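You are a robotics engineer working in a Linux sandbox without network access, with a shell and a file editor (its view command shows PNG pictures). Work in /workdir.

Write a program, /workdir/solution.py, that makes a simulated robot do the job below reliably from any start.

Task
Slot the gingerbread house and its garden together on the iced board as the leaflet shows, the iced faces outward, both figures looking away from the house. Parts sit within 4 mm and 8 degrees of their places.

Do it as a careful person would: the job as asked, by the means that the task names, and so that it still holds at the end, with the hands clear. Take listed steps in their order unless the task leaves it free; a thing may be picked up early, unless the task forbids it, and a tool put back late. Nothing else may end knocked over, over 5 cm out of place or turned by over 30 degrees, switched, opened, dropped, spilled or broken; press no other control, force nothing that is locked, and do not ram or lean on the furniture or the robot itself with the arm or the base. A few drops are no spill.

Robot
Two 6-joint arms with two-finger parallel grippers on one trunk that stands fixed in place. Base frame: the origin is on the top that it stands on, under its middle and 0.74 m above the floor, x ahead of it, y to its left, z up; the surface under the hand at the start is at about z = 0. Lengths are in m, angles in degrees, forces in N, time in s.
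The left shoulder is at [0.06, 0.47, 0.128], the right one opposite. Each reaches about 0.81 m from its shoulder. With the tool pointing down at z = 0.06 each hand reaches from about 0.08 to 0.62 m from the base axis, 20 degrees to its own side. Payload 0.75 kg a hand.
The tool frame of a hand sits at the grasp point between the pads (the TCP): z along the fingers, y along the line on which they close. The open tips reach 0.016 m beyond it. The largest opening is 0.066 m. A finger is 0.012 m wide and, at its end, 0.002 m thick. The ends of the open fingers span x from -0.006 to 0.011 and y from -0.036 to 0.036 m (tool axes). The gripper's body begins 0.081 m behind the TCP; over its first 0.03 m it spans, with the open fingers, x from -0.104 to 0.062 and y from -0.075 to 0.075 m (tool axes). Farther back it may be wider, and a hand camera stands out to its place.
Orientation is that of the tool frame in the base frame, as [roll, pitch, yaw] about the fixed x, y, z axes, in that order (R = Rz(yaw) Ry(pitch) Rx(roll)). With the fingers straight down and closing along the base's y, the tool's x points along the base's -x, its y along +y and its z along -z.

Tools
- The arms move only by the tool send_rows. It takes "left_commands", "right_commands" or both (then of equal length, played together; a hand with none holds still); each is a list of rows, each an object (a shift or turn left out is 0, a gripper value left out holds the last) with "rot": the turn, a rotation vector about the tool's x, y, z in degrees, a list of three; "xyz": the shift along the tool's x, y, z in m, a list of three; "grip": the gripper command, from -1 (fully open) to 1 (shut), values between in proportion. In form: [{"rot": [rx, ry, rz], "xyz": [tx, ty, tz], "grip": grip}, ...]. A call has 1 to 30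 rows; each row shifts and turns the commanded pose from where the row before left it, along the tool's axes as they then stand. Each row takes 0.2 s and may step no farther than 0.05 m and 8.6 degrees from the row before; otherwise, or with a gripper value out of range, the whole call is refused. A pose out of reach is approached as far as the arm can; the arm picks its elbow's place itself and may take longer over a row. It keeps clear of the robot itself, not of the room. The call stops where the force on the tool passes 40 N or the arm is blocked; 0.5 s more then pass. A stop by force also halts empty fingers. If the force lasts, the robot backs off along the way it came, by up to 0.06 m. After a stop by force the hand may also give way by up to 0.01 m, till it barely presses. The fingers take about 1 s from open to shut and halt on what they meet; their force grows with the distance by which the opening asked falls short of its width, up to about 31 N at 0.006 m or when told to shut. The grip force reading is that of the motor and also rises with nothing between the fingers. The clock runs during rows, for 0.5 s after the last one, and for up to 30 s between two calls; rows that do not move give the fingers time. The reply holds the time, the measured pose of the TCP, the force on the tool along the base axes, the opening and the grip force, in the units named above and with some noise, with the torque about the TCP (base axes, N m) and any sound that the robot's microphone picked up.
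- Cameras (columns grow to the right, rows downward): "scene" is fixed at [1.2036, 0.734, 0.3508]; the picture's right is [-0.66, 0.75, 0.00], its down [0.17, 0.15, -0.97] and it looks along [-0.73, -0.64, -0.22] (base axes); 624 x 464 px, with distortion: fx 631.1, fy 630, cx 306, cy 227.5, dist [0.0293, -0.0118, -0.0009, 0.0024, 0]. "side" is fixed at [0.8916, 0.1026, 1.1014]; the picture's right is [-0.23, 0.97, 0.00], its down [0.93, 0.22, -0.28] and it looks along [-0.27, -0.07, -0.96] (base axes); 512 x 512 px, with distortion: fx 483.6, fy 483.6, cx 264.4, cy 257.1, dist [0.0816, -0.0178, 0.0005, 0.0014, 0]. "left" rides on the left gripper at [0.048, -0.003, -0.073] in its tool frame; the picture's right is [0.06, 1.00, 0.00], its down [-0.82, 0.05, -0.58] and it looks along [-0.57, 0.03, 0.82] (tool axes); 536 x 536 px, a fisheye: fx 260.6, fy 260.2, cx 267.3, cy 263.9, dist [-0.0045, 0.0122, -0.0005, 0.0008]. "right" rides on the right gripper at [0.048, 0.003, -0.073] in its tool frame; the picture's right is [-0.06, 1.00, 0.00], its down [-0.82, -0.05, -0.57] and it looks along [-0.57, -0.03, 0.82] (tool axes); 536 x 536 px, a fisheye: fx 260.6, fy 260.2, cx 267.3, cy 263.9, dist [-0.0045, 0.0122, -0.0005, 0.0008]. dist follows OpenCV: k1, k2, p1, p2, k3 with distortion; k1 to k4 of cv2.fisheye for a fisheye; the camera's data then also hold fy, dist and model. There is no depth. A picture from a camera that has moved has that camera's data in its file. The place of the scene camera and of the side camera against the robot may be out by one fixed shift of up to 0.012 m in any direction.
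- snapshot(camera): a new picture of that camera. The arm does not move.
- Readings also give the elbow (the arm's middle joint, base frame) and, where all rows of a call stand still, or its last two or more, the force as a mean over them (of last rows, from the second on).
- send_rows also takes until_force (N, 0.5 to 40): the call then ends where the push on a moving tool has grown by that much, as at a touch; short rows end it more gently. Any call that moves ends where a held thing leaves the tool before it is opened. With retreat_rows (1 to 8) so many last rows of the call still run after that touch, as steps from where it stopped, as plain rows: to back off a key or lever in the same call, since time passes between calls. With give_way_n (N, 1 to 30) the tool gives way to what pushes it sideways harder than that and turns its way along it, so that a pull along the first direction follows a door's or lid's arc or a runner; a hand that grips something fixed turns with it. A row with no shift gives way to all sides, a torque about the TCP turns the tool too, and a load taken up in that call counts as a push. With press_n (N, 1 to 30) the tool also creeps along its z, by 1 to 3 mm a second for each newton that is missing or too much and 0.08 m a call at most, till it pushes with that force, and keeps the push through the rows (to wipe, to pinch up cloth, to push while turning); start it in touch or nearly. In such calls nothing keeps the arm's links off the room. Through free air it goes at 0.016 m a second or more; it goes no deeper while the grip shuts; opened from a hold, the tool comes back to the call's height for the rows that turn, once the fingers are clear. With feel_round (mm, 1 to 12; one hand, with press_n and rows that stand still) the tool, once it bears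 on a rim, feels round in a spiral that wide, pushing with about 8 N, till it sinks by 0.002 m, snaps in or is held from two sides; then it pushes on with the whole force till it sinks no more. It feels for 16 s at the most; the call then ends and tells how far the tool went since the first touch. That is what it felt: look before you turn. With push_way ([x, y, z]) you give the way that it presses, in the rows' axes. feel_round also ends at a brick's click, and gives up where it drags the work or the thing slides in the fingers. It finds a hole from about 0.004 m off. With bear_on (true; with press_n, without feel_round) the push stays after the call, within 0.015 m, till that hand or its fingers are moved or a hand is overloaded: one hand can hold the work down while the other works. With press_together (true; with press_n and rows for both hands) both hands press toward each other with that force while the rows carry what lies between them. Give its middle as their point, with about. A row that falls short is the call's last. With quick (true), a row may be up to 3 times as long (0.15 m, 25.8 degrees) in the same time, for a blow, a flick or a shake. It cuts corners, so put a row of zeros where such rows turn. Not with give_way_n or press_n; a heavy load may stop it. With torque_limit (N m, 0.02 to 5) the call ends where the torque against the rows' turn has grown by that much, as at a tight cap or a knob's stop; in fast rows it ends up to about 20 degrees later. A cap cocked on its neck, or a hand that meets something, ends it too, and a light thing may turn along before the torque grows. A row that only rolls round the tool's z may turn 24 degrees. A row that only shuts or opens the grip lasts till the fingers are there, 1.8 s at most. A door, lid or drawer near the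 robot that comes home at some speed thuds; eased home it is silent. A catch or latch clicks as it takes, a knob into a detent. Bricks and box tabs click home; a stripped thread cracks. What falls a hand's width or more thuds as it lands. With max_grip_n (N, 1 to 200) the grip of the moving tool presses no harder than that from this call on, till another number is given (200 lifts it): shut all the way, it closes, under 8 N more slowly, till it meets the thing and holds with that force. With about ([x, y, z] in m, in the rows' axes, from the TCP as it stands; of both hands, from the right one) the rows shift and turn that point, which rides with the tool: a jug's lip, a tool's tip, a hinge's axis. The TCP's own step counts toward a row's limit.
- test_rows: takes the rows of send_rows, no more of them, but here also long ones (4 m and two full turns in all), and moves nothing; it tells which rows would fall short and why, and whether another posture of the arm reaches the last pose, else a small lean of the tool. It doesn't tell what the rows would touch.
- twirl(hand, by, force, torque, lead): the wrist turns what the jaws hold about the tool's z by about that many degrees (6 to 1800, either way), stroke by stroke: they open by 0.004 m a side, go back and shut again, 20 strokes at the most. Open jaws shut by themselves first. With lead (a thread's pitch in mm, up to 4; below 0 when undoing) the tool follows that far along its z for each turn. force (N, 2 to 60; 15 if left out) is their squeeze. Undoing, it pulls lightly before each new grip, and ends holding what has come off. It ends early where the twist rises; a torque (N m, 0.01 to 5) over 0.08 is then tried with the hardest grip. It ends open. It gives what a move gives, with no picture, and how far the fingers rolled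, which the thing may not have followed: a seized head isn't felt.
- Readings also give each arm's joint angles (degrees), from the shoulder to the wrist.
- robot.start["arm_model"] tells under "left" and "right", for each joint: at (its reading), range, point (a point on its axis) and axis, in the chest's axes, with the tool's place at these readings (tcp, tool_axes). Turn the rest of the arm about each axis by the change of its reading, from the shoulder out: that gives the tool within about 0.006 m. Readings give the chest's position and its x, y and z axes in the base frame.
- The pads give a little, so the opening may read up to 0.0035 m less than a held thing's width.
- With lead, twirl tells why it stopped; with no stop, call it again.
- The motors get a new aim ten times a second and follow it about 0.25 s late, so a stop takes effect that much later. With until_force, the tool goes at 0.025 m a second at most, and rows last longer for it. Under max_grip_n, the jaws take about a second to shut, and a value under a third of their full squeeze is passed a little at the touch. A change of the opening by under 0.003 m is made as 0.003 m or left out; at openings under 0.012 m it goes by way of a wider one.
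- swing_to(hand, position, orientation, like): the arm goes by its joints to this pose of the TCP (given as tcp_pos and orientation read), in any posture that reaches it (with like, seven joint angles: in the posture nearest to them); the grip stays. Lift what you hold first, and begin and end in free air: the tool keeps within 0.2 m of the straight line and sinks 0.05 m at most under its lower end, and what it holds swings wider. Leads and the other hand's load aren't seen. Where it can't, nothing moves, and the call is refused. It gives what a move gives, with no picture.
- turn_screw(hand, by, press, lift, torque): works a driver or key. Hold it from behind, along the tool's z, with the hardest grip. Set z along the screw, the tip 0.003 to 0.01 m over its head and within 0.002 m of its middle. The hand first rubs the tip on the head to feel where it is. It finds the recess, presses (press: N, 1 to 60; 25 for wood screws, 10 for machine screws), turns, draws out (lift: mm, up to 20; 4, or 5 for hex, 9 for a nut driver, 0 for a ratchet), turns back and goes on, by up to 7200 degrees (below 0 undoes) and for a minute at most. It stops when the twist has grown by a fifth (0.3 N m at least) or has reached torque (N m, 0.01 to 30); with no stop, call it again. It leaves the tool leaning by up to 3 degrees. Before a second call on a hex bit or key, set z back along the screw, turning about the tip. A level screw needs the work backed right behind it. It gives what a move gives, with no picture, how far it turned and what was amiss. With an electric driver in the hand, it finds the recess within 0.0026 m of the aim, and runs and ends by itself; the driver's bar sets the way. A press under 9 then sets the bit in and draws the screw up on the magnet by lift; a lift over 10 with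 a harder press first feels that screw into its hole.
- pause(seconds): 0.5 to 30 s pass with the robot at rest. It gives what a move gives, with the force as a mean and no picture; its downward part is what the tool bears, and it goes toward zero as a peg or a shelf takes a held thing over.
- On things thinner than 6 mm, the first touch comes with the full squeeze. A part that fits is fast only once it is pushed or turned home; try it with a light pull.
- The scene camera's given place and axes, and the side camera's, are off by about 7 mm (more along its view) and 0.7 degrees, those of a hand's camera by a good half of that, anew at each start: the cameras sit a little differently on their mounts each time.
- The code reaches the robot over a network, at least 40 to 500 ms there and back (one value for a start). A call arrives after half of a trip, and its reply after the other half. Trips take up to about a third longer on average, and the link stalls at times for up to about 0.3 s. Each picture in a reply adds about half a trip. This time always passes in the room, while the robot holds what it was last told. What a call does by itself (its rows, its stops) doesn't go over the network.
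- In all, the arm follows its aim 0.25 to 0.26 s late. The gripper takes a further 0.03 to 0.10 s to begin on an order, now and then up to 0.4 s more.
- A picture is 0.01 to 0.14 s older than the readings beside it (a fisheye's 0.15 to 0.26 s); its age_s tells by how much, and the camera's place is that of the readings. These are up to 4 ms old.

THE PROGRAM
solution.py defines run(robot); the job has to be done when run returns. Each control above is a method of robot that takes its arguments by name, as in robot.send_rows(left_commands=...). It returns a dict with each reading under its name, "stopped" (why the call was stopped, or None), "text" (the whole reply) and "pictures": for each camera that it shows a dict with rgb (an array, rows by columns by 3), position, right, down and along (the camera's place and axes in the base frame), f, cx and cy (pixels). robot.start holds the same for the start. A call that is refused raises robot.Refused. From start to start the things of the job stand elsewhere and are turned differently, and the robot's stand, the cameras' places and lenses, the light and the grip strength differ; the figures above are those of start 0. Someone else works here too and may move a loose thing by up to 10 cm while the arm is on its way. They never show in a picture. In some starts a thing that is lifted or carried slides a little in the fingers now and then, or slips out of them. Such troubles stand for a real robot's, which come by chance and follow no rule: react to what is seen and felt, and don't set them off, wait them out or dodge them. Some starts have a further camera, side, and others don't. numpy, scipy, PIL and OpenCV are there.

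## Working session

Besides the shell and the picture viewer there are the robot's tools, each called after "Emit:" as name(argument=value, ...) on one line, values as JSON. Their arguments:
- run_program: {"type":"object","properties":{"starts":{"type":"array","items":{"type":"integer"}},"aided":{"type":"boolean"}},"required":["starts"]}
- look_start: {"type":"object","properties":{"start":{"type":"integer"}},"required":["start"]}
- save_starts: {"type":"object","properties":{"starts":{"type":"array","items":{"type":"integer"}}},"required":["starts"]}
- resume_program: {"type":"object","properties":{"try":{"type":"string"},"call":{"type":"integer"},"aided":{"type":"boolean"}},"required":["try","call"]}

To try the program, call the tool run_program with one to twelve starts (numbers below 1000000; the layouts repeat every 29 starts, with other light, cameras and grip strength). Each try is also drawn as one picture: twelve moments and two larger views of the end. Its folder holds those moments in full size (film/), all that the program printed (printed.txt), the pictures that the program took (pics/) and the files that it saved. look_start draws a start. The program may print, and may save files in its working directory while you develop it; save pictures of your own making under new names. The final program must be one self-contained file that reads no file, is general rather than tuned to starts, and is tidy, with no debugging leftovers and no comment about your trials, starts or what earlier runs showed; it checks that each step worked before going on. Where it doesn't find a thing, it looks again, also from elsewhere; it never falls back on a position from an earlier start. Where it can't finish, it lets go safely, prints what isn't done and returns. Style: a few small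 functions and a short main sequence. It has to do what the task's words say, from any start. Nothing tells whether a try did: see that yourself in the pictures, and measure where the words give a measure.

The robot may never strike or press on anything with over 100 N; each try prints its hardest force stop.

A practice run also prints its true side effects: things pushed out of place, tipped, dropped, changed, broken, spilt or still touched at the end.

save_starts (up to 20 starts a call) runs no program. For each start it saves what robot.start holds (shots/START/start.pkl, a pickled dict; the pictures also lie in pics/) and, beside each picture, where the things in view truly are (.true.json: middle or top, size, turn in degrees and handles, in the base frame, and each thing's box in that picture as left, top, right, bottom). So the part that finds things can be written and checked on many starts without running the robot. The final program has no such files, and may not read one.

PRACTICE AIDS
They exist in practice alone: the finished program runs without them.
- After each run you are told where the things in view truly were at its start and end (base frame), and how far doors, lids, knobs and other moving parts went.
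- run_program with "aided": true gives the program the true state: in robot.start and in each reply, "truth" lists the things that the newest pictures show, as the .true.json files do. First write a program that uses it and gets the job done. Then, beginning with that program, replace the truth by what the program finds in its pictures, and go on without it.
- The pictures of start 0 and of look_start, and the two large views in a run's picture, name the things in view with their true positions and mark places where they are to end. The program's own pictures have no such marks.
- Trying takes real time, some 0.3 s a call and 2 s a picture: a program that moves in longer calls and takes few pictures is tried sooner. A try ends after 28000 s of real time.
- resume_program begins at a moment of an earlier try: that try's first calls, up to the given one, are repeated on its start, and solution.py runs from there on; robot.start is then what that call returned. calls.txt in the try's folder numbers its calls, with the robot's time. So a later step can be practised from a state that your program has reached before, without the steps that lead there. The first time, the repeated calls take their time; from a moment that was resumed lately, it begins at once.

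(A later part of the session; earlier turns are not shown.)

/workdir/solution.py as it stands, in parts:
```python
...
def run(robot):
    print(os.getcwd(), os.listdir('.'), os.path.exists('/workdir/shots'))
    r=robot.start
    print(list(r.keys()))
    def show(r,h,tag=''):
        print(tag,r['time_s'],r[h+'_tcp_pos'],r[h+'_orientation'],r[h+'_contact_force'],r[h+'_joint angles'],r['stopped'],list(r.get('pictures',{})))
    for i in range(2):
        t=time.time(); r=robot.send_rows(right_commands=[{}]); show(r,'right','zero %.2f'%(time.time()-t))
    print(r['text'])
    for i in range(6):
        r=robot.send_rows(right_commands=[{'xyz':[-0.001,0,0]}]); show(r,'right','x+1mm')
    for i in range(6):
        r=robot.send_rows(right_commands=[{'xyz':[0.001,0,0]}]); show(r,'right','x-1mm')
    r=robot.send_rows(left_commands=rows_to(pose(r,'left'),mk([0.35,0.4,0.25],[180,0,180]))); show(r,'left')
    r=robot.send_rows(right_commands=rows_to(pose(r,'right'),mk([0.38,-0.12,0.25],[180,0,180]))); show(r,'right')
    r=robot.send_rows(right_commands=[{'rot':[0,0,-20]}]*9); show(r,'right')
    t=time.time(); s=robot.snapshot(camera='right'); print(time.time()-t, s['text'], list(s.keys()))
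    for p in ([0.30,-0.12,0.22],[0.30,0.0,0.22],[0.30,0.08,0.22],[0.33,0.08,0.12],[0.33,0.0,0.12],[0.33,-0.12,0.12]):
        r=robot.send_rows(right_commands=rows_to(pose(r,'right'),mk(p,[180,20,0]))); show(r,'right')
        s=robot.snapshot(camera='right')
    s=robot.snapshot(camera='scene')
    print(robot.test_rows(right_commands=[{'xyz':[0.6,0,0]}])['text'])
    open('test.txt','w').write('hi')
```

View /workdir/w/m.png

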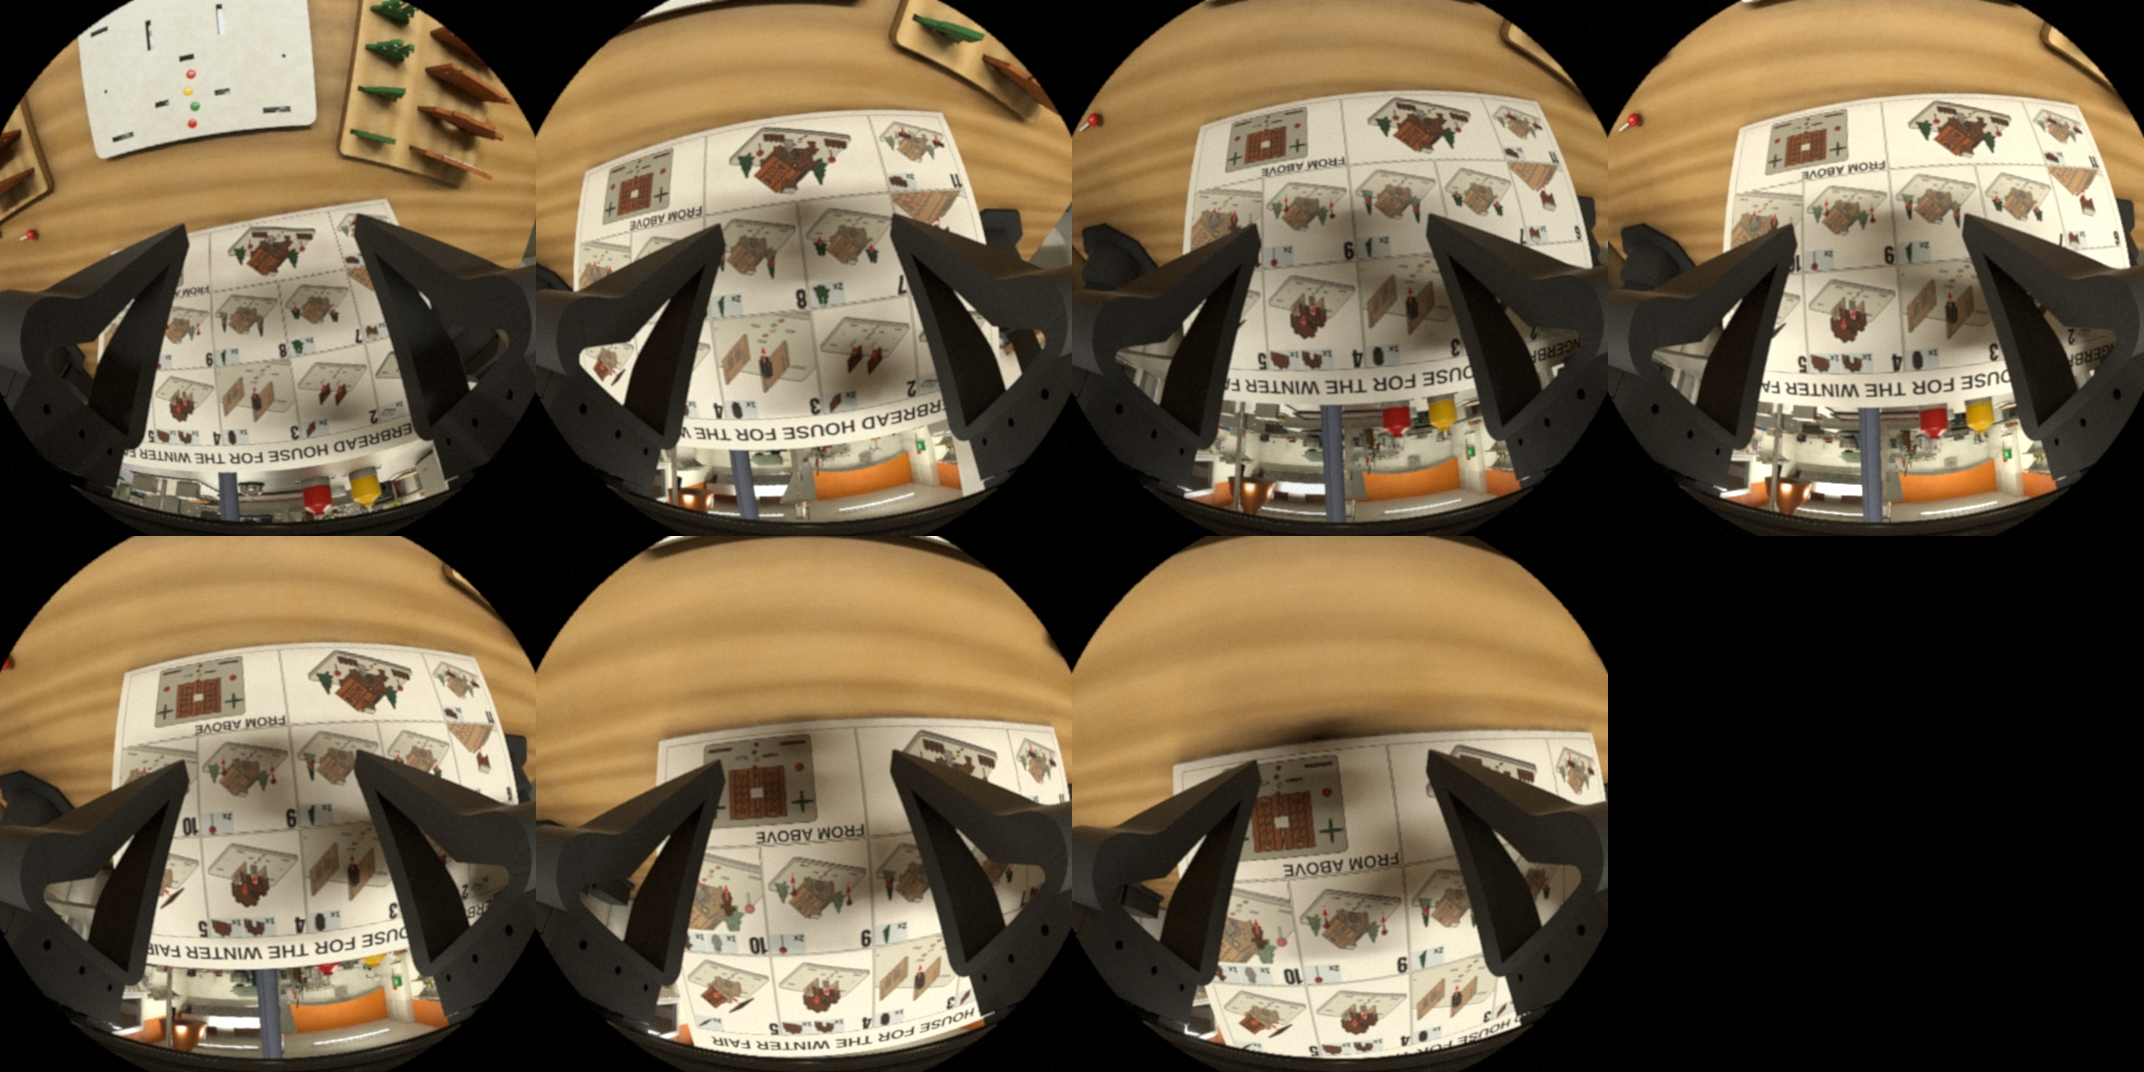

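```bash
cd /workdir
python3 - <<'E'
import pickle,numpy as np
from scipy.spatial.transform import Rotation as Rot
np.set_printoptions(precision=4,suppress=True)
for s in (0,1,2):
  d=pickle.load(open(f'/workdir/shots/{s}/start.pkl','rb'))
  for h in ('left','right'):
    m=d['arm_model'][h]; P=np.array(m['point']);A=np.array(m['axis']);tcp=np.array(m['tcp']);Rt=np.array(m['tool_axes']).T
    for j in range(7):
        if j==2: continue
        R=Rot.from_rotvec(-A[j]*np.radians(m['at'][j])).as_matrix()
        for k in range(j+1,7):
            P[k]=P[j]+R@(P[k]-P[j]);A[k]=R@A[k]
        tcp=P[j]+R@(tcp-P[j]);Rt=R@Rt
    print(s,h,m['range']);print(np.hstack([P,A]));print(tcp,Rt.ravel())
    p=d['pictures'][h]; Rb=Rot.from_euler('xyz',d[h+'_orientation'],degrees=True).as_matrix()
    print('cam',Rb.T@(p['position']-d[h+'_tcp_pos']),(Rb.T@np.array([p['right'],p['down'],p['along']]).T).T.ravel(),p['f'],p['fy'],p['cx'],p['cy'],p['dist'],p['rgb'].shape)
E
```

```text
0 left [[-175.0, 175.0], [-104.0, 70.0], [0.0, 0.0], [2.0, 178.0], [-175.0, 175.0], [-105.0, 126.0], [-175.0, 175.0]]
[[ 0.06    0.47   -0.048   0.      0.     -1.    ]
 [ 0.06    0.47    0.      0.0001  1.      0.    ]
 [ 0.06    0.47    0.      0.      0.      0.    ]
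 [ 0.1195  0.47    0.3     0.0001  1.      0.    ]
 [ 0.1195  0.47    0.5001 -0.     -0.     -1.    ]
 [ 0.1195  0.4699  0.6001  0.      1.      0.    ]
 [ 0.1194  0.4699  0.7049 -0.0001 -0.0001 -1.    ]]
[0.1193 0.47   0.7999] [ 1.      0.0009 -0.0007 -0.0009  1.      0.0001  0.0006  0.      1.    ]
cam [ 0.0476 -0.0025 -0.0727] [ 0.0595  0.9983  0.0015 -0.8153  0.0495 -0.5769 -0.5759  0.0331  0.8169] 260.6 260.2 267.3 263.9 [-0.0045  0.0122 -0.0005  0.0008] (536, 536, 3)
0 right [[-175.0, 175.0], [-104.0, 70.0], [0.0, 0.0], [2.0, 178.0], [-175.0, 175.0], [-105.0, 126.0], [-175.0, 175.0]]
[[ 0.06   -0.47   -0.048   0.      0.      1.    ]
 [ 0.06   -0.47    0.     -0.0001  1.      0.    ]
 [ 0.06   -0.47    0.      0.      0.      0.    ]
 [ 0.1196 -0.47    0.3    -0.0001  1.     -0.    ]
 [ 0.1196 -0.47    0.5    -0.0001  0.0001  1.    ]
 [ 0.1195 -0.47    0.6    -0.0001  1.      0.    ]
 [ 0.1195 -0.47    0.7047 -0.0001  0.      1.    ]]
[ 0.1194 -0.4699  0.7997] [ 1.     -0.0009 -0.0009  0.0008  1.      0.      0.0009  0.      1.    ]
cam [ 0.0476  0.0033 -0.0726] [-0.0606  0.9981  0.0003 -0.816  -0.0493 -0.5759 -0.5749 -0.035   0.8175] 260.6 260.2 267.3 263.9 [-0.0045  0.0122 -0.0005  0.0008] (536, 536, 3)
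1 left [[-175.0, 175.0], [-104.0, 70.0], [0.0, 0.0], [2.0, 178.0], [-175.0, 175.0], [-105.0, 126.0], [-175.0, 175.0]]
[[ 0.06    0.47   -0.048   0.      0.     -1.    ]
 [ 0.06    0.47    0.      0.0001  1.      0.    ]
 [ 0.06    0.47    0.      0.      0.      0.    ]
 [ 0.1195  0.47    0.3001  0.0001  1.     -0.    ]
 [ 0.1196  0.47    0.5001  0.0001  0.0001 -1.    ]
 [ 0.1195  0.47    0.6001  0.      1.      0.    ]
 [ 0.1194  0.4699  0.7048  0.0002  0.     -1.    ]]
[0.1194 0.47   0.7998] [ 1.      0.0008 -0.001  -0.0008  1.     -0.      0.001   0.0001  1.    ]
cam [ 0.0484 -0.0028 -0.0727] [ 0.0598  0.9982  0.0013 -0.8162  0.0496 -0.5757 -0.5747  0.0333  0.8177] 260.6 260.2 267.3 263.9 [-0.0045  0.0122 -0.0005  0.0008] (536, 536, 3)
1 right [[-175.0, 175.0], [-104.0, 70.0], [0.0, 0.0], [2.0, 178.0], [-175.0, 175.0], [-105.0, 126.0], [-175.0, 175.0]]
[[ 0.06   -0.47   -0.048   0.      0.      1.    ]
 [ 0.06   -0.47    0.     -0.      1.      0.    ]
 [ 0.06   -0.47    0.      0.      0.      0.    ]
 [ 0.1195 -0.4699  0.3001 -0.      1.     -0.    ]
 [ 0.1196 -0.47    0.5001 -0.      0.      1.    ]
 [ 0.1196 -0.4699  0.6001  0.      1.     -0.    ]
 [ 0.1196 -0.47    0.7048 -0.0002  0.0001  1.    ]]
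[ 0.1195 -0.4699  0.7998] [ 1.     -0.0008 -0.001   0.0007  1.      0.0001  0.001  -0.0001  1.    ]
cam [ 0.0481  0.002  -0.0724] [-0.0592  0.9982  0.001  -0.8163 -0.0478 -0.5757 -0.5746 -0.0349  0.8177] 260.6 260.2 267.3 263.9 [-0.0045  0.0122 -0.0005  0.0008] (536, 536, 3)
2 left [[-175.0, 175.0], [-104.0, 70.0], [0.0, 0.0], [2.0, 178.0], [-175.0, 175.0], [-105.0, 126.0], [-175.0, 175.0]]
[[ 0.06    0.47   -0.048   0.      0.     -1.    ]
 [ 0.06    0.47    0.      0.0001  1.0001  0.    ]
 [ 0.06    0.47    0.      0.      0.      0.    ]
 [ 0.1196  0.47    0.3001  0.0001  1.0001 -0.    ]
 [ 0.1196  0.47    0.5    -0.      0.     -1.    ]
 [ 0.1196  0.47    0.6    -0.      1.     -0.0001]
 [ 0.1196  0.47    0.7048  0.      0.     -1.    ]]
[0.1195 0.47   0.7998] [ 1.      0.0007 -0.0008 -0.0007  1.     -0.      0.0009 -0.0001  1.    ]
cam [ 0.0474 -0.0031 -0.0727] [ 0.0593  0.9982 -0.0021 -0.8168  0.0473 -0.5749 -0.5738  0.0357  0.8182] 260.6 260.2 267.3 263.9 [-0.0045  0.0122 -0.0005  0.0008] (536, 536, 3)
2 right [[-175.0, 175.0], [-104.0, 70.0], [0.0, 0.0], [2.0, 178.0], [-175.0, 175.0], [-105.0, 126.0], [-175.0, 175.0]]
[[ 0.06   -0.47   -0.048   0.      0.      1.    ]
 [ 0.06   -0.47    0.     -0.      1.      0.    ]
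 [ 0.06   -0.47    0.      0.      0.      0.    ]
 [ 0.1196 -0.47    0.3    -0.      1.     -0.    ]
 [ 0.1196 -0.47    0.5    -0.0001  0.0001  1.    ]
 [ 0.1195 -0.47    0.6     0.      1.     -0.    ]
 [ 0.1195 -0.47    0.7048 -0.0001  0.0001  1.    ]]
[ 0.1194 -0.4699  0.7998] [ 1.     -0.0008 -0.0009  0.0009  1.      0.0001  0.0009 -0.0001  1.    ]
cam [ 0.0478  0.0037 -0.0726] [-0.061   0.9981 -0.001  -0.8174 -0.0505 -0.574  -0.573  -0.0341  0.8189] 260.6 260.2 267.3 263.9 [-0.0045  0.0122 -0.0005  0.0008] (536, 536, 3)
```

```bash
cd /workdir; cat > dev.py <<'E'
"""development helpers"""
import numpy as np, json, pickle, cv2, time, os
from scipy.spatial.transform import Rotation as Rot
np.set_printoptions(precision=4,suppress=True,linewidth=170)
D=np.pi/180
def Rx(a): c,s=np.cos(a),np.sin(a); return np.array([[1,0,0],[0,c,-s],[0,s,c]])
def Ry(a): c,s=np.cos(a),np.sin(a); return np.array([[c,0,s],[0,1,0],[-s,0,c]])
def Rz(a): c,s=np.cos(a),np.sin(a); return np.array([[c,-s,0],[s,c,0],[0,0,1]])
def TT(R=np.eye(3),p=(0,0,0)):
    T=np.eye(4);T[:3,:3]=R;T[:3,3]=p;return T
def inv(T): return TT(T[:3,:3].T,-T[:3,:3].T@T[:3,3])
def unit(v): v=np.asarray(v,float); return v/np.linalg.norm(v)
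def rv(R): return Rot.from_matrix(R).as_rotvec()
def Rv(v): return Rot.from_rotvec(v).as_matrix()
SH={'left':np.array([0.06,0.47,0.128]),'right':np.array([0.06,-0.47,0.128])}
SG={'left':np.array([-1,1,1,-1,1,-1]),'right':np.ones(6)}
LO=np.array([-175,-104,2,-175,-105,-175])*D; HI=np.array([175,70,178,175,126,175])*D
def fk(h,q,full=False):
    R0=Rz(q[0]);R1=R0@Ry(q[1]);e=SH[h]+R1@[0.05955,0,0.3];R2=R1@Ry(q[2]);w=e+R2[:,2]*0.3
    R3=R2@Rz(q[3]);R4=R3@Ry(q[4]);R5=R4@Rz(q[5]);T=TT(R5,w+R5[:,2]*0.1998)
    if not full: return T
    ax=np.array([[0,0,1],R0[:,1],R1[:,1],R2[:,2],R3[:,1],R4[:,2]]);pt=np.array([SH[h],SH[h],e,w,w,w])
    return T,ax,pt
def jac(h,q):
    T,ax,pt=fk(h,q,True); return np.vstack([np.cross(ax,T[:3,3]-pt).T,ax.T])
def wrap(a): return (a+np.pi)%(2*np.pi)-np.pi
def iks(h,T):
    w=T[:3,3]-T[:3,2]*0.1998-SH[h];q0=np.arctan2(w[1],w[0]);r=np.hypot(w[0],w[1]);L=np.hypot(0.05955,0.3);a0=np.arctan2(0.05955,0.3)
    c=(r*r+w[2]**2-L*L-0.09)/(2*L*0.3)
    if abs(c)>1: return []
    b=np.arccos(c);q1=np.arctan2(r,w[2])-np.arctan2(0.3*np.sin(b),L+0.3*c)-a0;q2=b+a0
    M=(Rz(q0)@Ry(q1+q2)).T@T[:3,:3];out=[]
    for s in (1,-1):
        q4=s*np.arccos(np.clip(M[2,2],-1,1));q3=np.arctan2(s*M[1,2],s*M[0,2]);q5=np.arctan2(s*M[2,1],-s*M[2,0])
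        q=np.array([q0,q1,q2,q3,q4,q5])
        if (q>LO).all() and (q<HI).all(): out.append(q)
    return out
def ik(h,T,near):
    s=iks(h,T)
    return min(s,key=lambda q:np.abs(q-near).sum()) if s else None
def rpose(r,h): return TT(Rot.from_euler('xyz',r[h+'_orientation'],degrees=True).as_matrix(),r[h+'_tcp_pos'])
def rq(r,h): return np.delete(np.array(r[h+'_joint angles'],float),2)*D*SG[h]
def campose(p):
    R=np.array([p['right'],p['down'],p['along']],float).T;u,_,v=np.linalg.svd(R);return TT(u@v,p['position'])
def _cm(s):
    R=np.array([[0.0598*s,0.9982,0],[-0.8163,0.049*s,-0.5755],[-0.5745,0.0344*s,0.8178]]).T;u,_,v=np.linalg.svd(R);return TT(u@v,[0.0478,-0.003*s,-0.0726])
CAM={'left':_cm(1),'right':_cm(-1)}
def proj(p,X):
    "camera-frame points -> pixels"
    X=np.asarray(X,float);k=p['dist']
    if p['model']=='fisheye':
        r=np.hypot(X[...,0],X[...,1])+1e-12;t=np.arctan2(r,X[...,2]);t2=t*t
        s=t*(1+t2*(k[0]+t2*(k[1]+t2*(k[2]+t2*k[3]))))/r;x=X[...,0]*s;y=X[...,1]*s
    else:
        a=X[...,0]/X[...,2];b=X[...,1]/X[...,2];r2=a*a+b*b;s=1+r2*(k[0]+r2*(k[1]+r2*k[4]))
        x=a*s+2*k[2]*a*b+k[3]*(r2+2*a*a);y=b*s+k[2]*(r2+2*b*b)+2*k[3]*a*b
    return np.stack([p['f']*x+p['cx'],p['fy']*y+p['cy']],-1)
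def rays(p,uv):
    uv=np.asarray(uv,float);x=(uv[...,0]-p['cx'])/p['f'];y=(uv[...,1]-p['cy'])/p['fy'];k=p['dist']
    if p['model']=='fisheye':
        d=np.hypot(x,y)+1e-12;t=d.copy()
        for _ in range(8): t2=t*t;t=d/(1+t2*(k[0]+t2*(k[1]+t2*(k[2]+t2*k[3]))))
        return np.stack([np.sin(t)*x/d,np.sin(t)*y/d,np.cos(t)],-1)
    a,b=x.copy(),y.copy()
    for _ in range(8):
        r2=a*a+b*b;s=1+r2*(k[0]+r2*(k[1]+r2*k[4]));a,b=(x-2*k[2]*a*b-k[3]*(r2+2*a*a))/s,(y-k[2]*(r2+2*b*b)-2*k[3]*a*b)/s
    v=np.stack([a,b,np.ones_like(a)],-1);return v/np.linalg.norm(v,axis=-1,keepdims=True)
def ap(T,X): return np.asarray(X,float)@T[:3,:3].T+T[:3,3]
def loadpic(f):
    p=json.load(open(f.replace('.png','.json')));p['rgb']=cv2.imread(f)[:,:,::-1].copy();return p
def save(f,rgb): cv2.imwrite(f,np.ascontiguousarray(rgb[:,:,::-1]) if rgb.ndim==3 else rgb)
def rectify(p,Tco,u0,u1,v0,v1,res,ax=(0,2),off=0.):
    "orthographic picture of a plane of object frame; Tco = camera<-object; top row is v1"
    u,v=np.meshgrid(np.arange(u0,u1,res),np.arange(v1,v0,-res));X=np.full(u.shape+(3,),off);X[...,ax[0]]=u;X[...,ax[1]]=v
    uv=proj(p,ap(Tco,X)).astype(np.float32);return cv2.remap(p['rgb'],uv[...,0],uv[...,1],cv2.INTER_CUBIC)
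def mosaic(ims,n):
    H=max(i.shape[0] for i in ims);W=max(i.shape[1] for i in ims)
    ims=[np.pad(i,((0,H-i.shape[0]),(0,W-i.shape[1]),(0,0))) for i in ims]
    while len(ims)%n: ims.append(ims[0]*0)
    return np.vstack([np.hstack(ims[i:i+n]) for i in range(0,len(ims),n)])
def tool(p,z,y):
    z=unit(z);y=unit(np.asarray(y,float)-z*np.dot(y,z));return TT(np.array([np.cross(y,z),y,z]).T,p)
class Arm:
    def __init__(s,robot,h,log):
        s.robot=robot;s.h=h;s.r=robot.start;s.cmd=rpose(s.r,h);s.q=rq(s.r,h);s.log=log
    def send(s,poses,grip=None,**kw):
        rows=[];A=s.cmd
        for B in poses:
            d=inv(A)@B;rows.append({'xyz':d[:3,3].tolist(),'rot':(rv(d[:3,:3])/D).tolist()});A=B
        if grip is not None: rows[0]['grip']=float(grip)
        for i in range(0,len(rows),30):
            s.r=s.robot.send_rows(**{s.h+'_commands':rows[i:i+30]},**kw)
            s.cmd=poses[min(i+29,len(rows)-1)];s.q=rq(s.r,s.h)
            s.log.append(('move',s.h,s.cmd.copy(),{k:v for k,v in s.r.items() if k!='pictures'},kw))
            if s.r['stopped']: print('STOPPED',s.r['stopped']);s.cmd=rpose(s.r,s.h);break
        return s.r
    def line(s,B,step=0.03,ang=8,hold=0,**kw):
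        A=s.cmd;w=rv(A[:3,:3].T@B[:3,:3]);d=B[:3,3]-A[:3,3]
        n=int(max(1,np.ceil(np.linalg.norm(d)/step),np.ceil(np.linalg.norm(w)/D/ang)))
        return s.send([TT(A[:3,:3]@Rv(w*t),A[:3,3]+d*t) for t in np.arange(1,n+1)/n]+[B]*hold,**kw)
    def joint(s,B,hold=0,**kw):
        q0=ik(s.h,s.cmd,s.q);q0=s.q if q0 is None else q0
        q1=B if B.ndim==1 else ik(s.h,B,q0)
        if q1 is None: print('unreachable');return None
        n=1
        while True:
            P=[fk(s.h,q0+(q1-q0)*t) for t in np.arange(1,n+1)/n]
            if np.abs(q1-q0).max()/n<10*D and all(np.linalg.norm(a[:3,3]-b[:3,3])<0.04 and np.linalg.norm(rv(a[:3,:3].T@b[:3,:3]))<8*D for a,b in zip([s.cmd]+P,P)): break
            n+=1
        return s.send(P+[P[-1]]*hold,**kw)
    def grip(s,g,**kw): return s.send([s.cmd],grip=g,**kw)
    def snap(s,tag=''):
        r=s.robot.snapshot(camera=s.h);p=r['pictures'][s.h];s.log.append(('pic',s.h,p,tag,r.get('truth')));return p
    def show(s,tag=''):
        r=s.r;h=s.h;T=rpose(r,h);print(tag,'t',r['time_s'],'pos',T[:3,3],'err mm',np.round((T[:3,3]-s.cmd[:3,3])*1e3,1),np.round(rv(T[:3,:3]@s.cmd[:3,:3].T)/D,1),'F',r[h+'_contact_force'],'w',r[h+'_width'],r[h+'_finger_force'],r['stopped'])
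E
python3 - <<'E'
from dev import *
a=loadpic('shots/0/pics/000_side.png');b=loadpic('shots/0/pics/000_scene.png')
def tri(L):
    A=np.zeros((3,3));y=np.zeros(3)
    for p,uv in L:
        T=campose(p);d=T[:3,:3]@rays(p,np.array(uv)/2.5);M=np.eye(3)-np.outer(d,d);A+=M;y+=M@T[:3,3]
    return np.linalg.solve(A,y)
print(tri([(a,(417,310)),(b,(577,612))]),tri([(a,(898,57)),(b,(1105,328))]),tri([(a,(828,376)),(b,(998,698))]))
d=pickle.load(open('shots/0/start.pkl','rb'))
for h in ('left','right'):
    print(fk(h,rq(d,h))-rpose(d,h)); print(np.array(iks(h,rpose(d,h)))/D)
E
```

```text
[ 0.2875 -0.2976 -0.0025] [0.1137 0.1202 0.2595] [ 0.2624  0.1292 -0.0007]
[[-0.     -0.0001  0.0002  0.0003]
 [-0.      0.     -0.0012 -0.0001]
 [-0.0002 -0.0012 -0.     -0.    ]
 [ 0.      0.      0.      0.    ]]
[[-52.2384  18.6936  67.1029   0.0335  95.0631 -52.2327]]
[[ 0.      0.0013 -0.0015 -0.0001]
 [ 0.0013  0.      0.0013 -0.0001]
 [ 0.0015  0.0012  0.     -0.0002]
 [ 0.      0.      0.      0.    ]]
[[52.0453 18.137  63.5976  0.0853 98.9675 51.8559]]
```

```bash
cd /workdir; cat > solution.py <<'E'
import sys; sys.path.insert(0,'/workdir')
from dev import *
def best(a,p,z,rolls=range(0,360,15)):
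    c=[]
    for r in rolls:
        T=tool(p,z,[0,1,0])@TT(Rz(r*D))
        body=ap(T,[[x,y,-0.081] for x in(-0.104,0.062) for y in (-.075,.075)])
        if body[:,2].min()<0.06: continue
        for q in iks(a.h,T): c.append((np.abs(q-a.q).sum(),r,q))
    return min(c,key=lambda t:t[0])[2] if c else None
def run(robot):
    log=[];L=Arm(robot,'left',log);R=Arm(robot,'right',log)
    O=np.array([0.2875,-0.2976,0]);u=unit([-0.025,0.427,0]);v=unit([-0.149,-0.009,0.26]);n=np.cross(u,v)
    L.line(TT(L.cmd[:3,:3],[0.35,0.45,0.25]))
    for a,cols in((R,(0.045,0.13,0.215)),(L,(0.385,0.30))):
        a.line(TT(a.cmd[:3,:3],[0.38,a.cmd[1,3],0.28]))
        for c in cols:
            for w in (0.235,0.145,0.06):
                for pit in (0.2,0.5,0.9,1.4):
                    z=unit(-n+[0,0,-pit]+u*(0.7 if a is R else -0.7))
                    p=O+u*c+v*w+n*0.035
                    q=best(a,p,z)
                    if q is not None: break
                if q is None: print('no',c,w);continue
                a.line(TT(a.cmd[:3,:3],a.cmd[:3,3]+n*0.0)) 
                T=fk(a.h,q);a.joint(q,hold=1);a.show((c,w,pit));a.snap()
        a.line(TT(a.cmd[:3,:3],a.cmd[:3,3]+[0.03,-0.1 if a is R else 0.1,0.15]))
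        a.joint(tool([0.35,-0.45 if a is R else 0.45,0.25],[0,0,-1],[0,1,0]))
    pickle.dump(log,open('log.pkl','wb'))
E
```

```text
(no output)
```

Emit:
run_program(starts=[0])

```text
start 0: the program ran to its end; ended at 59 s after 52 calls; force stops 1, the hardest at 40 N; side effects: none; picture: runs/004_start0/film.png
truly, at the start (base frame, m): iced house board middle [0.527, -0.053, 0.009], turned -92.0 degrees; chocolate door middle [0.609, -0.312, 0.035], turned 76.0 degrees; door gable middle [0.422, -0.379, 0.058], turned 76.0 degrees; window gable middle [0.369, -0.366, 0.058], turned 76.0 degrees; gingerbread man middle [0.654, 0.259, 0.04], turned 95.0 degrees; sugar snowman middle [0.648, 0.329, 0.038], turned 95.0 degrees; gingerbread wall middle [0.476, -0.393, 0.043], turned 76.0 degrees; lower tree half middle [0.503, -0.281, 0.042], turned 76.0 degrees; upper tree half middle [0.45, -0.268, 0.047], turned 76.0 degrees; gingerbread fence middle [0.583, 0.273, 0.031], turned 95.0 degrees; gingerbread wall middle [0.529, -0.406, 0.043], turned 76.0 degrees; lower tree half middle [0.557, -0.294, 0.042], turned 76.0 degrees; upper tree half middle [0.396, -0.255, 0.047], turned 76.0 degrees; gingerbread fence middle [0.574, 0.372, 0.031], turned 95.0 degrees; gingerbread roof middle [0.507, 0.281, 0.05], turned 95.0 degrees; red lollipop middle [0.345, 0.314, 0.007], turned 6.0 degrees
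truly, at the end (base frame, m): iced house board middle [0.527, -0.053, 0.009], turned -92.0 degrees; chocolate door middle [0.609, -0.312, 0.035], turned 76.0 degrees; door gable middle [0.422, -0.379, 0.058], turned 76.0 degrees; window gable middle [0.369, -0.366, 0.058], turned 76.0 degrees; gingerbread man middle [0.654, 0.259, 0.04], turned 95.0 degrees; sugar snowman middle [0.648, 0.329, 0.038], turned 95.0 degrees; gingerbread wall middle [0.476, -0.393, 0.043], turned 76.0 degrees; lower tree half middle [0.503, -0.281, 0.042], turned 76.0 degrees; upper tree half middle [0.45, -0.268, 0.047], turned 76.0 degrees; gingerbread fence middle [0.583, 0.273, 0.031], turned 95.0 degrees; gingerbread wall middle [0.529, -0.406, 0.043], turned 76.0 degrees; lower tree half middle [0.557, -0.294, 0.042], turned 76.0 degrees; upper tree half middle [0.396, -0.255, 0.047], turned 76.0 degrees; gingerbread fence middle [0.574, 0.372, 0.031], turned 95.0 degrees; gingerbread roof middle [0.507, 0.281, 0.05], turned 95.0 degrees; red lollipop middle [0.345, 0.314, 0.007], turned 6.0 degrees
(0.045, 0.235, 0.2) t 8.0 pos [ 0.2009 -0.258   0.2212] err mm [ 2.5 -0.  -0. ] [0.3 0.5 0.3] F [12.3, 4.1, 1.9] w 0.0659 0.1 None
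STOPPED stopped in row 4 (right hand): the force on the tool passed its limit at 40 N (the readings are from after the stop); the commanded pose is now the measured one
(0.045, 0.145, 0.2) t 10.3 pos [ 0.2345 -0.2555  0.162 ] err mm [0. 0. 0.] [0. 0. 0.] F [8.5, 2.8, -6.1] w 0.0659 0.0 stopped in row 4 (right hand): the force on the tool passed its limit at 40 N (the readings are from after the stop); the commanded pose is now the measured one
(0.045, 0.06, 0.5) t 14.4 pos [ 0.2825 -0.2518  0.0799] err mm [-2.9  0.9 10.4] [ 1.3 -1.1  0.4] F [-9.5, -4.3, 2.1] w 0.0659 0.0 None
(0.13, 0.235, 0.2) t 17.4 pos [ 0.1914 -0.172   0.2184] err mm [-2.   1.1 -2.8] [-0.6  0.1 -0.1] F [2.0, 0.8, -6.9] w 0.0659 0.1 None
(0.13, 0.145, 0.2) t 19.7 pos [ 0.2324 -0.1707  0.1531] err mm [-5.7 -0.3  9.9] [ 1.1 -1.2  0.5] F [-8.5, -6.2, 0.1] w 0.0659 0.1 None
(0.13, 0.06, 0.5) t 22.0 pos [ 0.2755 -0.1671  0.0805] err mm [-4.9  0.7 11. ] [ 0.8 -0.9  0.5] F [-8.4, -5.1, 3.5] w 0.0659 0.0 None
(0.215, 0.235, 0.2) t 24.9 pos [ 0.188  -0.09    0.2149] err mm [-0.4 -1.8 -6.3] [-1.4 -0.3  0. ] F [2.5, 0.5, -7.7] w 0.0659 0.1 None
(0.215, 0.145, 0.2) t 27.3 pos [ 0.2279 -0.0869  0.1542] err mm [-5.3 -1.4 11. ] [ 0.6 -1.2  0.5] F [-9.5, -8.5, 0.0] w 0.0659 0.1 None
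(0.215, 0.06, 0.5) t 29.6 pos [ 0.2711 -0.0814  0.0804] err mm [-4.3  1.6 10.9] [ 0.5 -0.9  0.5] F [-8.5, -8.9, 1.9] w 0.0659 0.1 None
(0.385, 0.235, 0.2) t 41.5 pos [0.1846 0.0837 0.224 ] err mm [6.1 2.2 2.8] [-0.3 -0.7  0.1] F [1.2, -0.6, 4.5] w 0.0659 0.1 None
(0.385, 0.145, 0.2) t 43.8 pos [0.2267 0.0838 0.1502] err mm [ 3.5 -0.4  7. ] [-0.9 -0.2  0.1] F [1.6, -0.4, 5.7] w 0.0657 0.1 None
(0.385, 0.06, 0.5) t 46.6 pos [0.2649 0.0871 0.0707] err mm [-0.6  0.4  1.2] [-0.1  0.5 -0.1] F [-9.1, 7.1, 1.7] w 0.0659 0.1 None
(0.3, 0.235, 0.2) t 49.6 pos [ 0.1904 -0.0038  0.2042] err mm [  6.9  -0.4 -17. ] [2.1 1.  0.4] F [-0.9, -0.2, -6.3] w 0.0659 0.0 None
(0.3, 0.145, 0.2) t 51.9 pos [ 0.2289 -0.0003  0.1466] err mm [0.7 0.4 3.4] [-0.4 -0.5 -0.6] F [2.0, -2.3, 4.4] w 0.0659 0.1 None
(0.3, 0.06, 0.5) t 54.2 pos [0.2704 0.0031 0.0689] err mm [-0.   1.2 -0.6] [-0.1  0.4 -0.6] F [-9.0, 11.2, 1.2] w 0.0659 0.0 None
```

```bash
cd /workdir; cat runs/004_start0/printed.txt | head -5; python3 - <<'E'
from dev import *
log=pickle.load(open('runs/004_start0/log.pkl','rb'))
O=np.array([0.2875,-0.2976,0]);u=unit([-0.025,0.427,0]);v=unit([-0.149,-0.009,0.26]);n=np.cross(u,v)
Tl=TT(np.array([u,v,n]).T,O)
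P=[e[2] for e in log if e[0]=='pic']
cs=[(c,w) for c in (0.045,0.13,0.215,0.385,0.30) for w in (0.235,0.145,0.06)]
ims={}
for p,(c,w) in zip(P,cs):
    ims[(c,w)]=rectify(p,inv(campose(p))@Tl,c-0.06,c+0.06,w-0.055,w+0.055,0.0003,ax=(0,1))
save('w/m.png',mosaic([ims[(c,w)] for w in (0.235,0.145,0.06) for c in (0.045,0.13,0.215,0.30,0.385)],5))
E
```

```text
(0.045, 0.235, 0.2) t 8.0 pos [ 0.2009 -0.258   0.2212] err mm [ 2.5 -0.  -0. ] [0.3 0.5 0.3] F [12.3, 4.1, 1.9] w 0.0659 0.1 None
STOPPED stopped in row 4 (right hand): the force on the tool passed its limit at 40 N (the readings are from after the stop); the commanded pose is now the measured one
(0.045, 0.145, 0.2) t 10.3 pos [ 0.2345 -0.2555  0.162 ] err mm [0. 0. 0.] [0. 0. 0.] F [8.5, 2.8, -6.1] w 0.0659 0.0 stopped in row 4 (right hand): the force on the tool passed its limit at 40 N (the readings are from after the stop); the commanded pose is now the measured one
(0.045, 0.06, 0.5) t 14.4 pos [ 0.2825 -0.2518  0.0799] err mm [-2.9  0.9 10.4] [ 1.3 -1.1  0.4] F [-9.5, -4.3, 2.1] w 0.0659 0.0 None
(0.13, 0.235, 0.2) t 17.4 pos [ 0.1914 -0.172   0.2184] err mm [-2.   1.1 -2.8] [-0.6  0.1 -0.1] F [2.0, 0.8, -6.9] w 0.0659 0.1 None
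```

View /workdir/w/m.png

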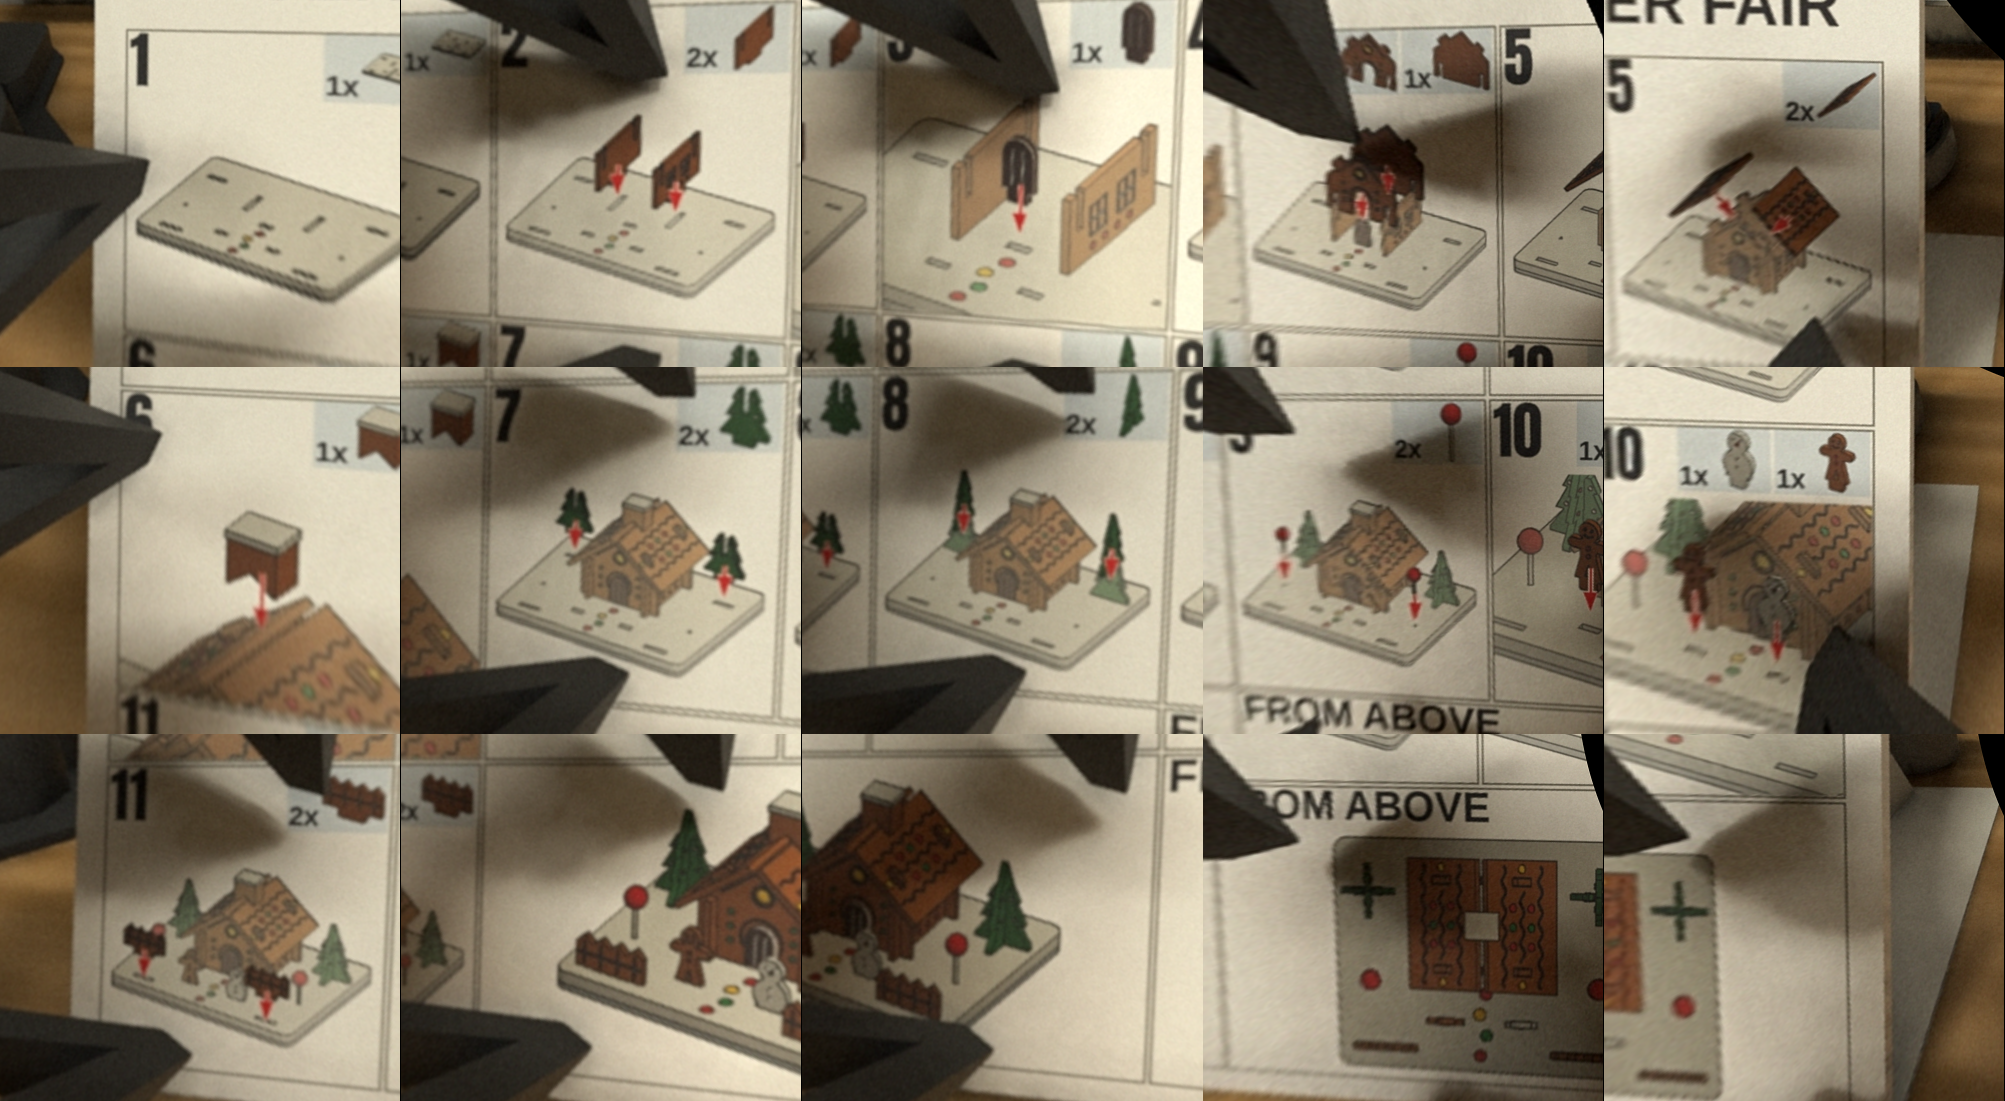

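```bash
cd /workdir
cat > solution.py <<'E'
import sys; sys.path.insert(0,'/workdir')
from dev import *
def view(a,target,dist,rng,zmin,elev=(35,90),az=None,off=(15,40)):
    "random reachable pose whose camera sees target"
    best=None
    for _ in range(4000):
        e=rng.uniform(*elev)*D;A=rng.uniform(0,2*np.pi) if az is None else rng.uniform(*az)*D
        d=-np.array([np.cos(e)*np.cos(A),np.cos(e)*np.sin(A),np.sin(e)])
        C=tool(target-d*dist,d,rng.normal(size=3))@TT(Rx(-rng.uniform(*off)*D))
        T=C@inv(CAM[a.h])
        pts=ap(T,[[x,y,z] for x in(-0.104,0.062) for y in (-.075,.075) for z in(-0.081,-0.15)]+[[0,.036,.016],[0,-.036,.016]])
        if pts[:,2].min()<zmin or pts[:,0].min()<0.3 and abs(pts[:,1]).min()<0.33: continue
        for q in iks(a.h,T):
            if q[2]<22*D or abs(q[4])<15*D or abs(q[3])>110*D or abs(q[5])>160*D or q[4]<0: continue
            return q
    return None
def go(a,q,zsafe):
    # rise first if the joint path would dip
    q0=a.q;zs=[min(ap(fk(a.h,q0+(q-q0)*t),[[x,y,-0.081] for x in(-0.104,0.062) for y in (-.075,.075)]+[[0,.036,.016],[0,-.036,.016]])[:,2]) for t in np.linspace(0,1,15)]
    if min(zs)<zsafe-0.005:
        m=(q0+q)/2;m[1]-=(zsafe-min(zs)+0.02)/0.45;a.joint(m)
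    a.joint(q,hold=2)
def run(robot):
    log=[];L=Arm(robot,'left',log);R=Arm(robot,'right',log);rng=np.random.default_rng(1)
    L.line(TT(L.cmd[:3,:3],[0.33,0.5,0.25]))
    for a in (R,L):
        a.line(TT(a.cmd[:3,:3],[0.38,a.cmd[1,3],0.25]))
        for i in range(22):
            t=np.array([0.527,-0.053,0.018])+np.r_[rng.uniform(-.05,.05,2),0]
            q=view(a,t,rng.uniform(0.17,0.27),rng,0.07 if a is L else 0.10,off=(0,25))
            if q is None: continue
            T=fk(a.h,q)
            if T[2,3]<0.14 and not -0.13<T[1,3]<0.12: continue
            go(a,q,0.12);a.snap('board')
        c=np.array([0.47,-0.33,0.04]) if a is R else np.array([0.55,0.33,0.04])
        for i in range(20):
            t=c+np.r_[rng.uniform(-.08,.08,2),0]
            q=view(a,t,rng.uniform(0.15,0.24),rng,0.125,elev=(25,80),off=(0,25))
            if q is None: continue
            go(a,q,0.125);a.snap('rack')
        go(a,ik(a.h,tool([0.33,-0.5 if a is R else 0.5,0.25],[0,0,-1],[0,1,0]),np.array([0,0,1.5,0,1.5,0])),0.13)
    pickle.dump(log,open('log.pkl','wb'))
E
```

```text
(no output)
```

Emit:
run_program(starts=[0])

```text
start 0: the program ran to its end; ended at 371 s after 196 calls; force stops 0; side effects: none; picture: runs/005_start0/film.png
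truly, at the start (base frame, m): iced house board middle [0.527, -0.053, 0.009], turned -92.0 degrees; chocolate door middle [0.609, -0.312, 0.035], turned 76.0 degrees; door gable middle [0.422, -0.379, 0.058], turned 76.0 degrees; window gable middle [0.369, -0.366, 0.058], turned 76.0 degrees; gingerbread man middle [0.654, 0.259, 0.04], turned 95.0 degrees; sugar snowman middle [0.648, 0.329, 0.038], turned 95.0 degrees; gingerbread wall middle [0.476, -0.393, 0.043], turned 76.0 degrees; lower tree half middle [0.503, -0.281, 0.042], turned 76.0 degrees; upper tree half middle [0.45, -0.268, 0.047], turned 76.0 degrees; gingerbread fence middle [0.583, 0.273, 0.031], turned 95.0 degrees; gingerbread wall middle [0.529, -0.406, 0.043], turned 76.0 degrees; lower tree half middle [0.557, -0.294, 0.042], turned 76.0 degrees; upper tree half middle [0.396, -0.255, 0.047], turned 76.0 degrees; gingerbread fence middle [0.574, 0.372, 0.031], turned 95.0 degrees; gingerbread roof middle [0.507, 0.281, 0.05], turned 95.0 degrees; red lollipop middle [0.345, 0.314, 0.007], turned 6.0 degrees
truly, at the end (base frame, m): iced house board middle [0.527, -0.053, 0.009], turned -92.0 degrees; chocolate door middle [0.609, -0.312, 0.035], turned 76.0 degrees; door gable middle [0.422, -0.379, 0.058], turned 76.0 degrees; window gable middle [0.369, -0.366, 0.058], turned 76.0 degrees; gingerbread man middle [0.654, 0.259, 0.04], turned 95.0 degrees; sugar snowman middle [0.648, 0.329, 0.038], turned 95.0 degrees; gingerbread wall middle [0.476, -0.393, 0.043], turned 76.0 degrees; lower tree half middle [0.503, -0.281, 0.042], turned 76.0 degrees; upper tree half middle [0.45, -0.268, 0.047], turned 76.0 degrees; gingerbread fence middle [0.583, 0.273, 0.031], turned 95.0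 degrees; gingerbread wall middle [0.529, -0.406, 0.043], turned 76.0 degrees; lower tree half middle [0.557, -0.294, 0.042], turned 76.0 degrees; upper tree half middle [0.396, -0.255, 0.047], turned 76.0 degrees; gingerbread fence middle [0.574, 0.372, 0.031], turned 95.0 degrees; gingerbread roof middle [0.507, 0.281, 0.05], turned 95.0 degrees; red lollipop middle [0.345, 0.314, 0.007], turned 6.0 degrees
```

```bash
cd /workdir; python3 - <<'E'
from dev import *
log=pickle.load(open('runs/005_start0/log.pkl','rb'))
P=[e for e in log if e[0]=='pic']
print([(i,e[1][0],e[3][0]) for i,e in enumerate(P)])
Tb=TT(Rz(-92*D),[0.527,-0.053,0.018])
ims=[]
for i,e in enumerate(P):
    if e[3]=='board':
        im=rectify(e[2],inv(campose(e[2]))@Tb,-.17,.17,-.14,.14,0.0012,ax=(0,1)); 
        cv2.rectangle(im,(25,25),(258,208),(255,0,255),1);cv2.putText(im,str(i),(2,14),0,0.5,(255,255,0));ims.append(im)
save('w/m.png',mosaic(ims,7))
E
```

```text
[(0, 'r', 'b'), (1, 'r', 'b'), (2, 'r', 'b'), (3, 'r', 'b'), (4, 'r', 'b'), (5, 'r', 'b'), (6, 'r', 'b'), (7, 'r', 'b'), (8, 'r', 'b'), (9, 'r', 'b'), (10, 'r', 'b'), (11, 'r', 'b'), (12, 'r', 'b'), (13, 'r', 'b'), (14, 'r', 'b'), (15, 'r', 'b'), (16, 'r', 'b'), (17, 'r', 'b'), (18, 'r', 'b'), (19, 'r', 'r'), (20, 'r', 'r'), (21, 'r', 'r'), (22, 'r', 'r'), (23, 'r', 'r'), (24, 'r', 'r'), (25, 'r', 'r'), (26, 'r', 'r'), (27, 'r', 'r'), (28, 'r', 'r'), (29, 'r', 'r'), (30, 'r', 'r'), (31, 'r', 'r'), (32, 'r', 'r'), (33, 'l', 'b'), (34, 'l', 'b'), (35, 'l', 'b'), (36, 'l', 'b'), (37, 'l', 'b'), (38, 'l', 'b'), (39, 'l', 'b'), (40, 'l', 'b'), (41, 'l', 'b'), (42, 'l', 'b'), (43, 'l', 'b'), (44, 'l', 'b'), (45, 'l', 'b'), (46, 'l', 'b'), (47, 'l', 'b'), (48, 'l', 'b'), (49, 'l', 'b'), (50, 'l', 'b'), (51, 'l', 'b'), (52, 'l', 'b'), (53, 'l',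 'b'), (54, 'l', 'b'), (55, 'l', 'r'), (56, 'l', 'r'), (57, 'l', 'r'), (58, 'l', 'r'), (59, 'l', 'r'), (60, 'l', 'r'), (61, 'l', 'r'), (62, 'l', 'r'), (63, 'l', 'r'), (64, 'l', 'r'), (65, 'l', 'r'), (66, 'l', 'r'), (67, 'l', 'r'), (68, 'l', 'r'), (69, 'l', 'r'), (70, 'l', 'r'), (71, 'l', 'r')]
```

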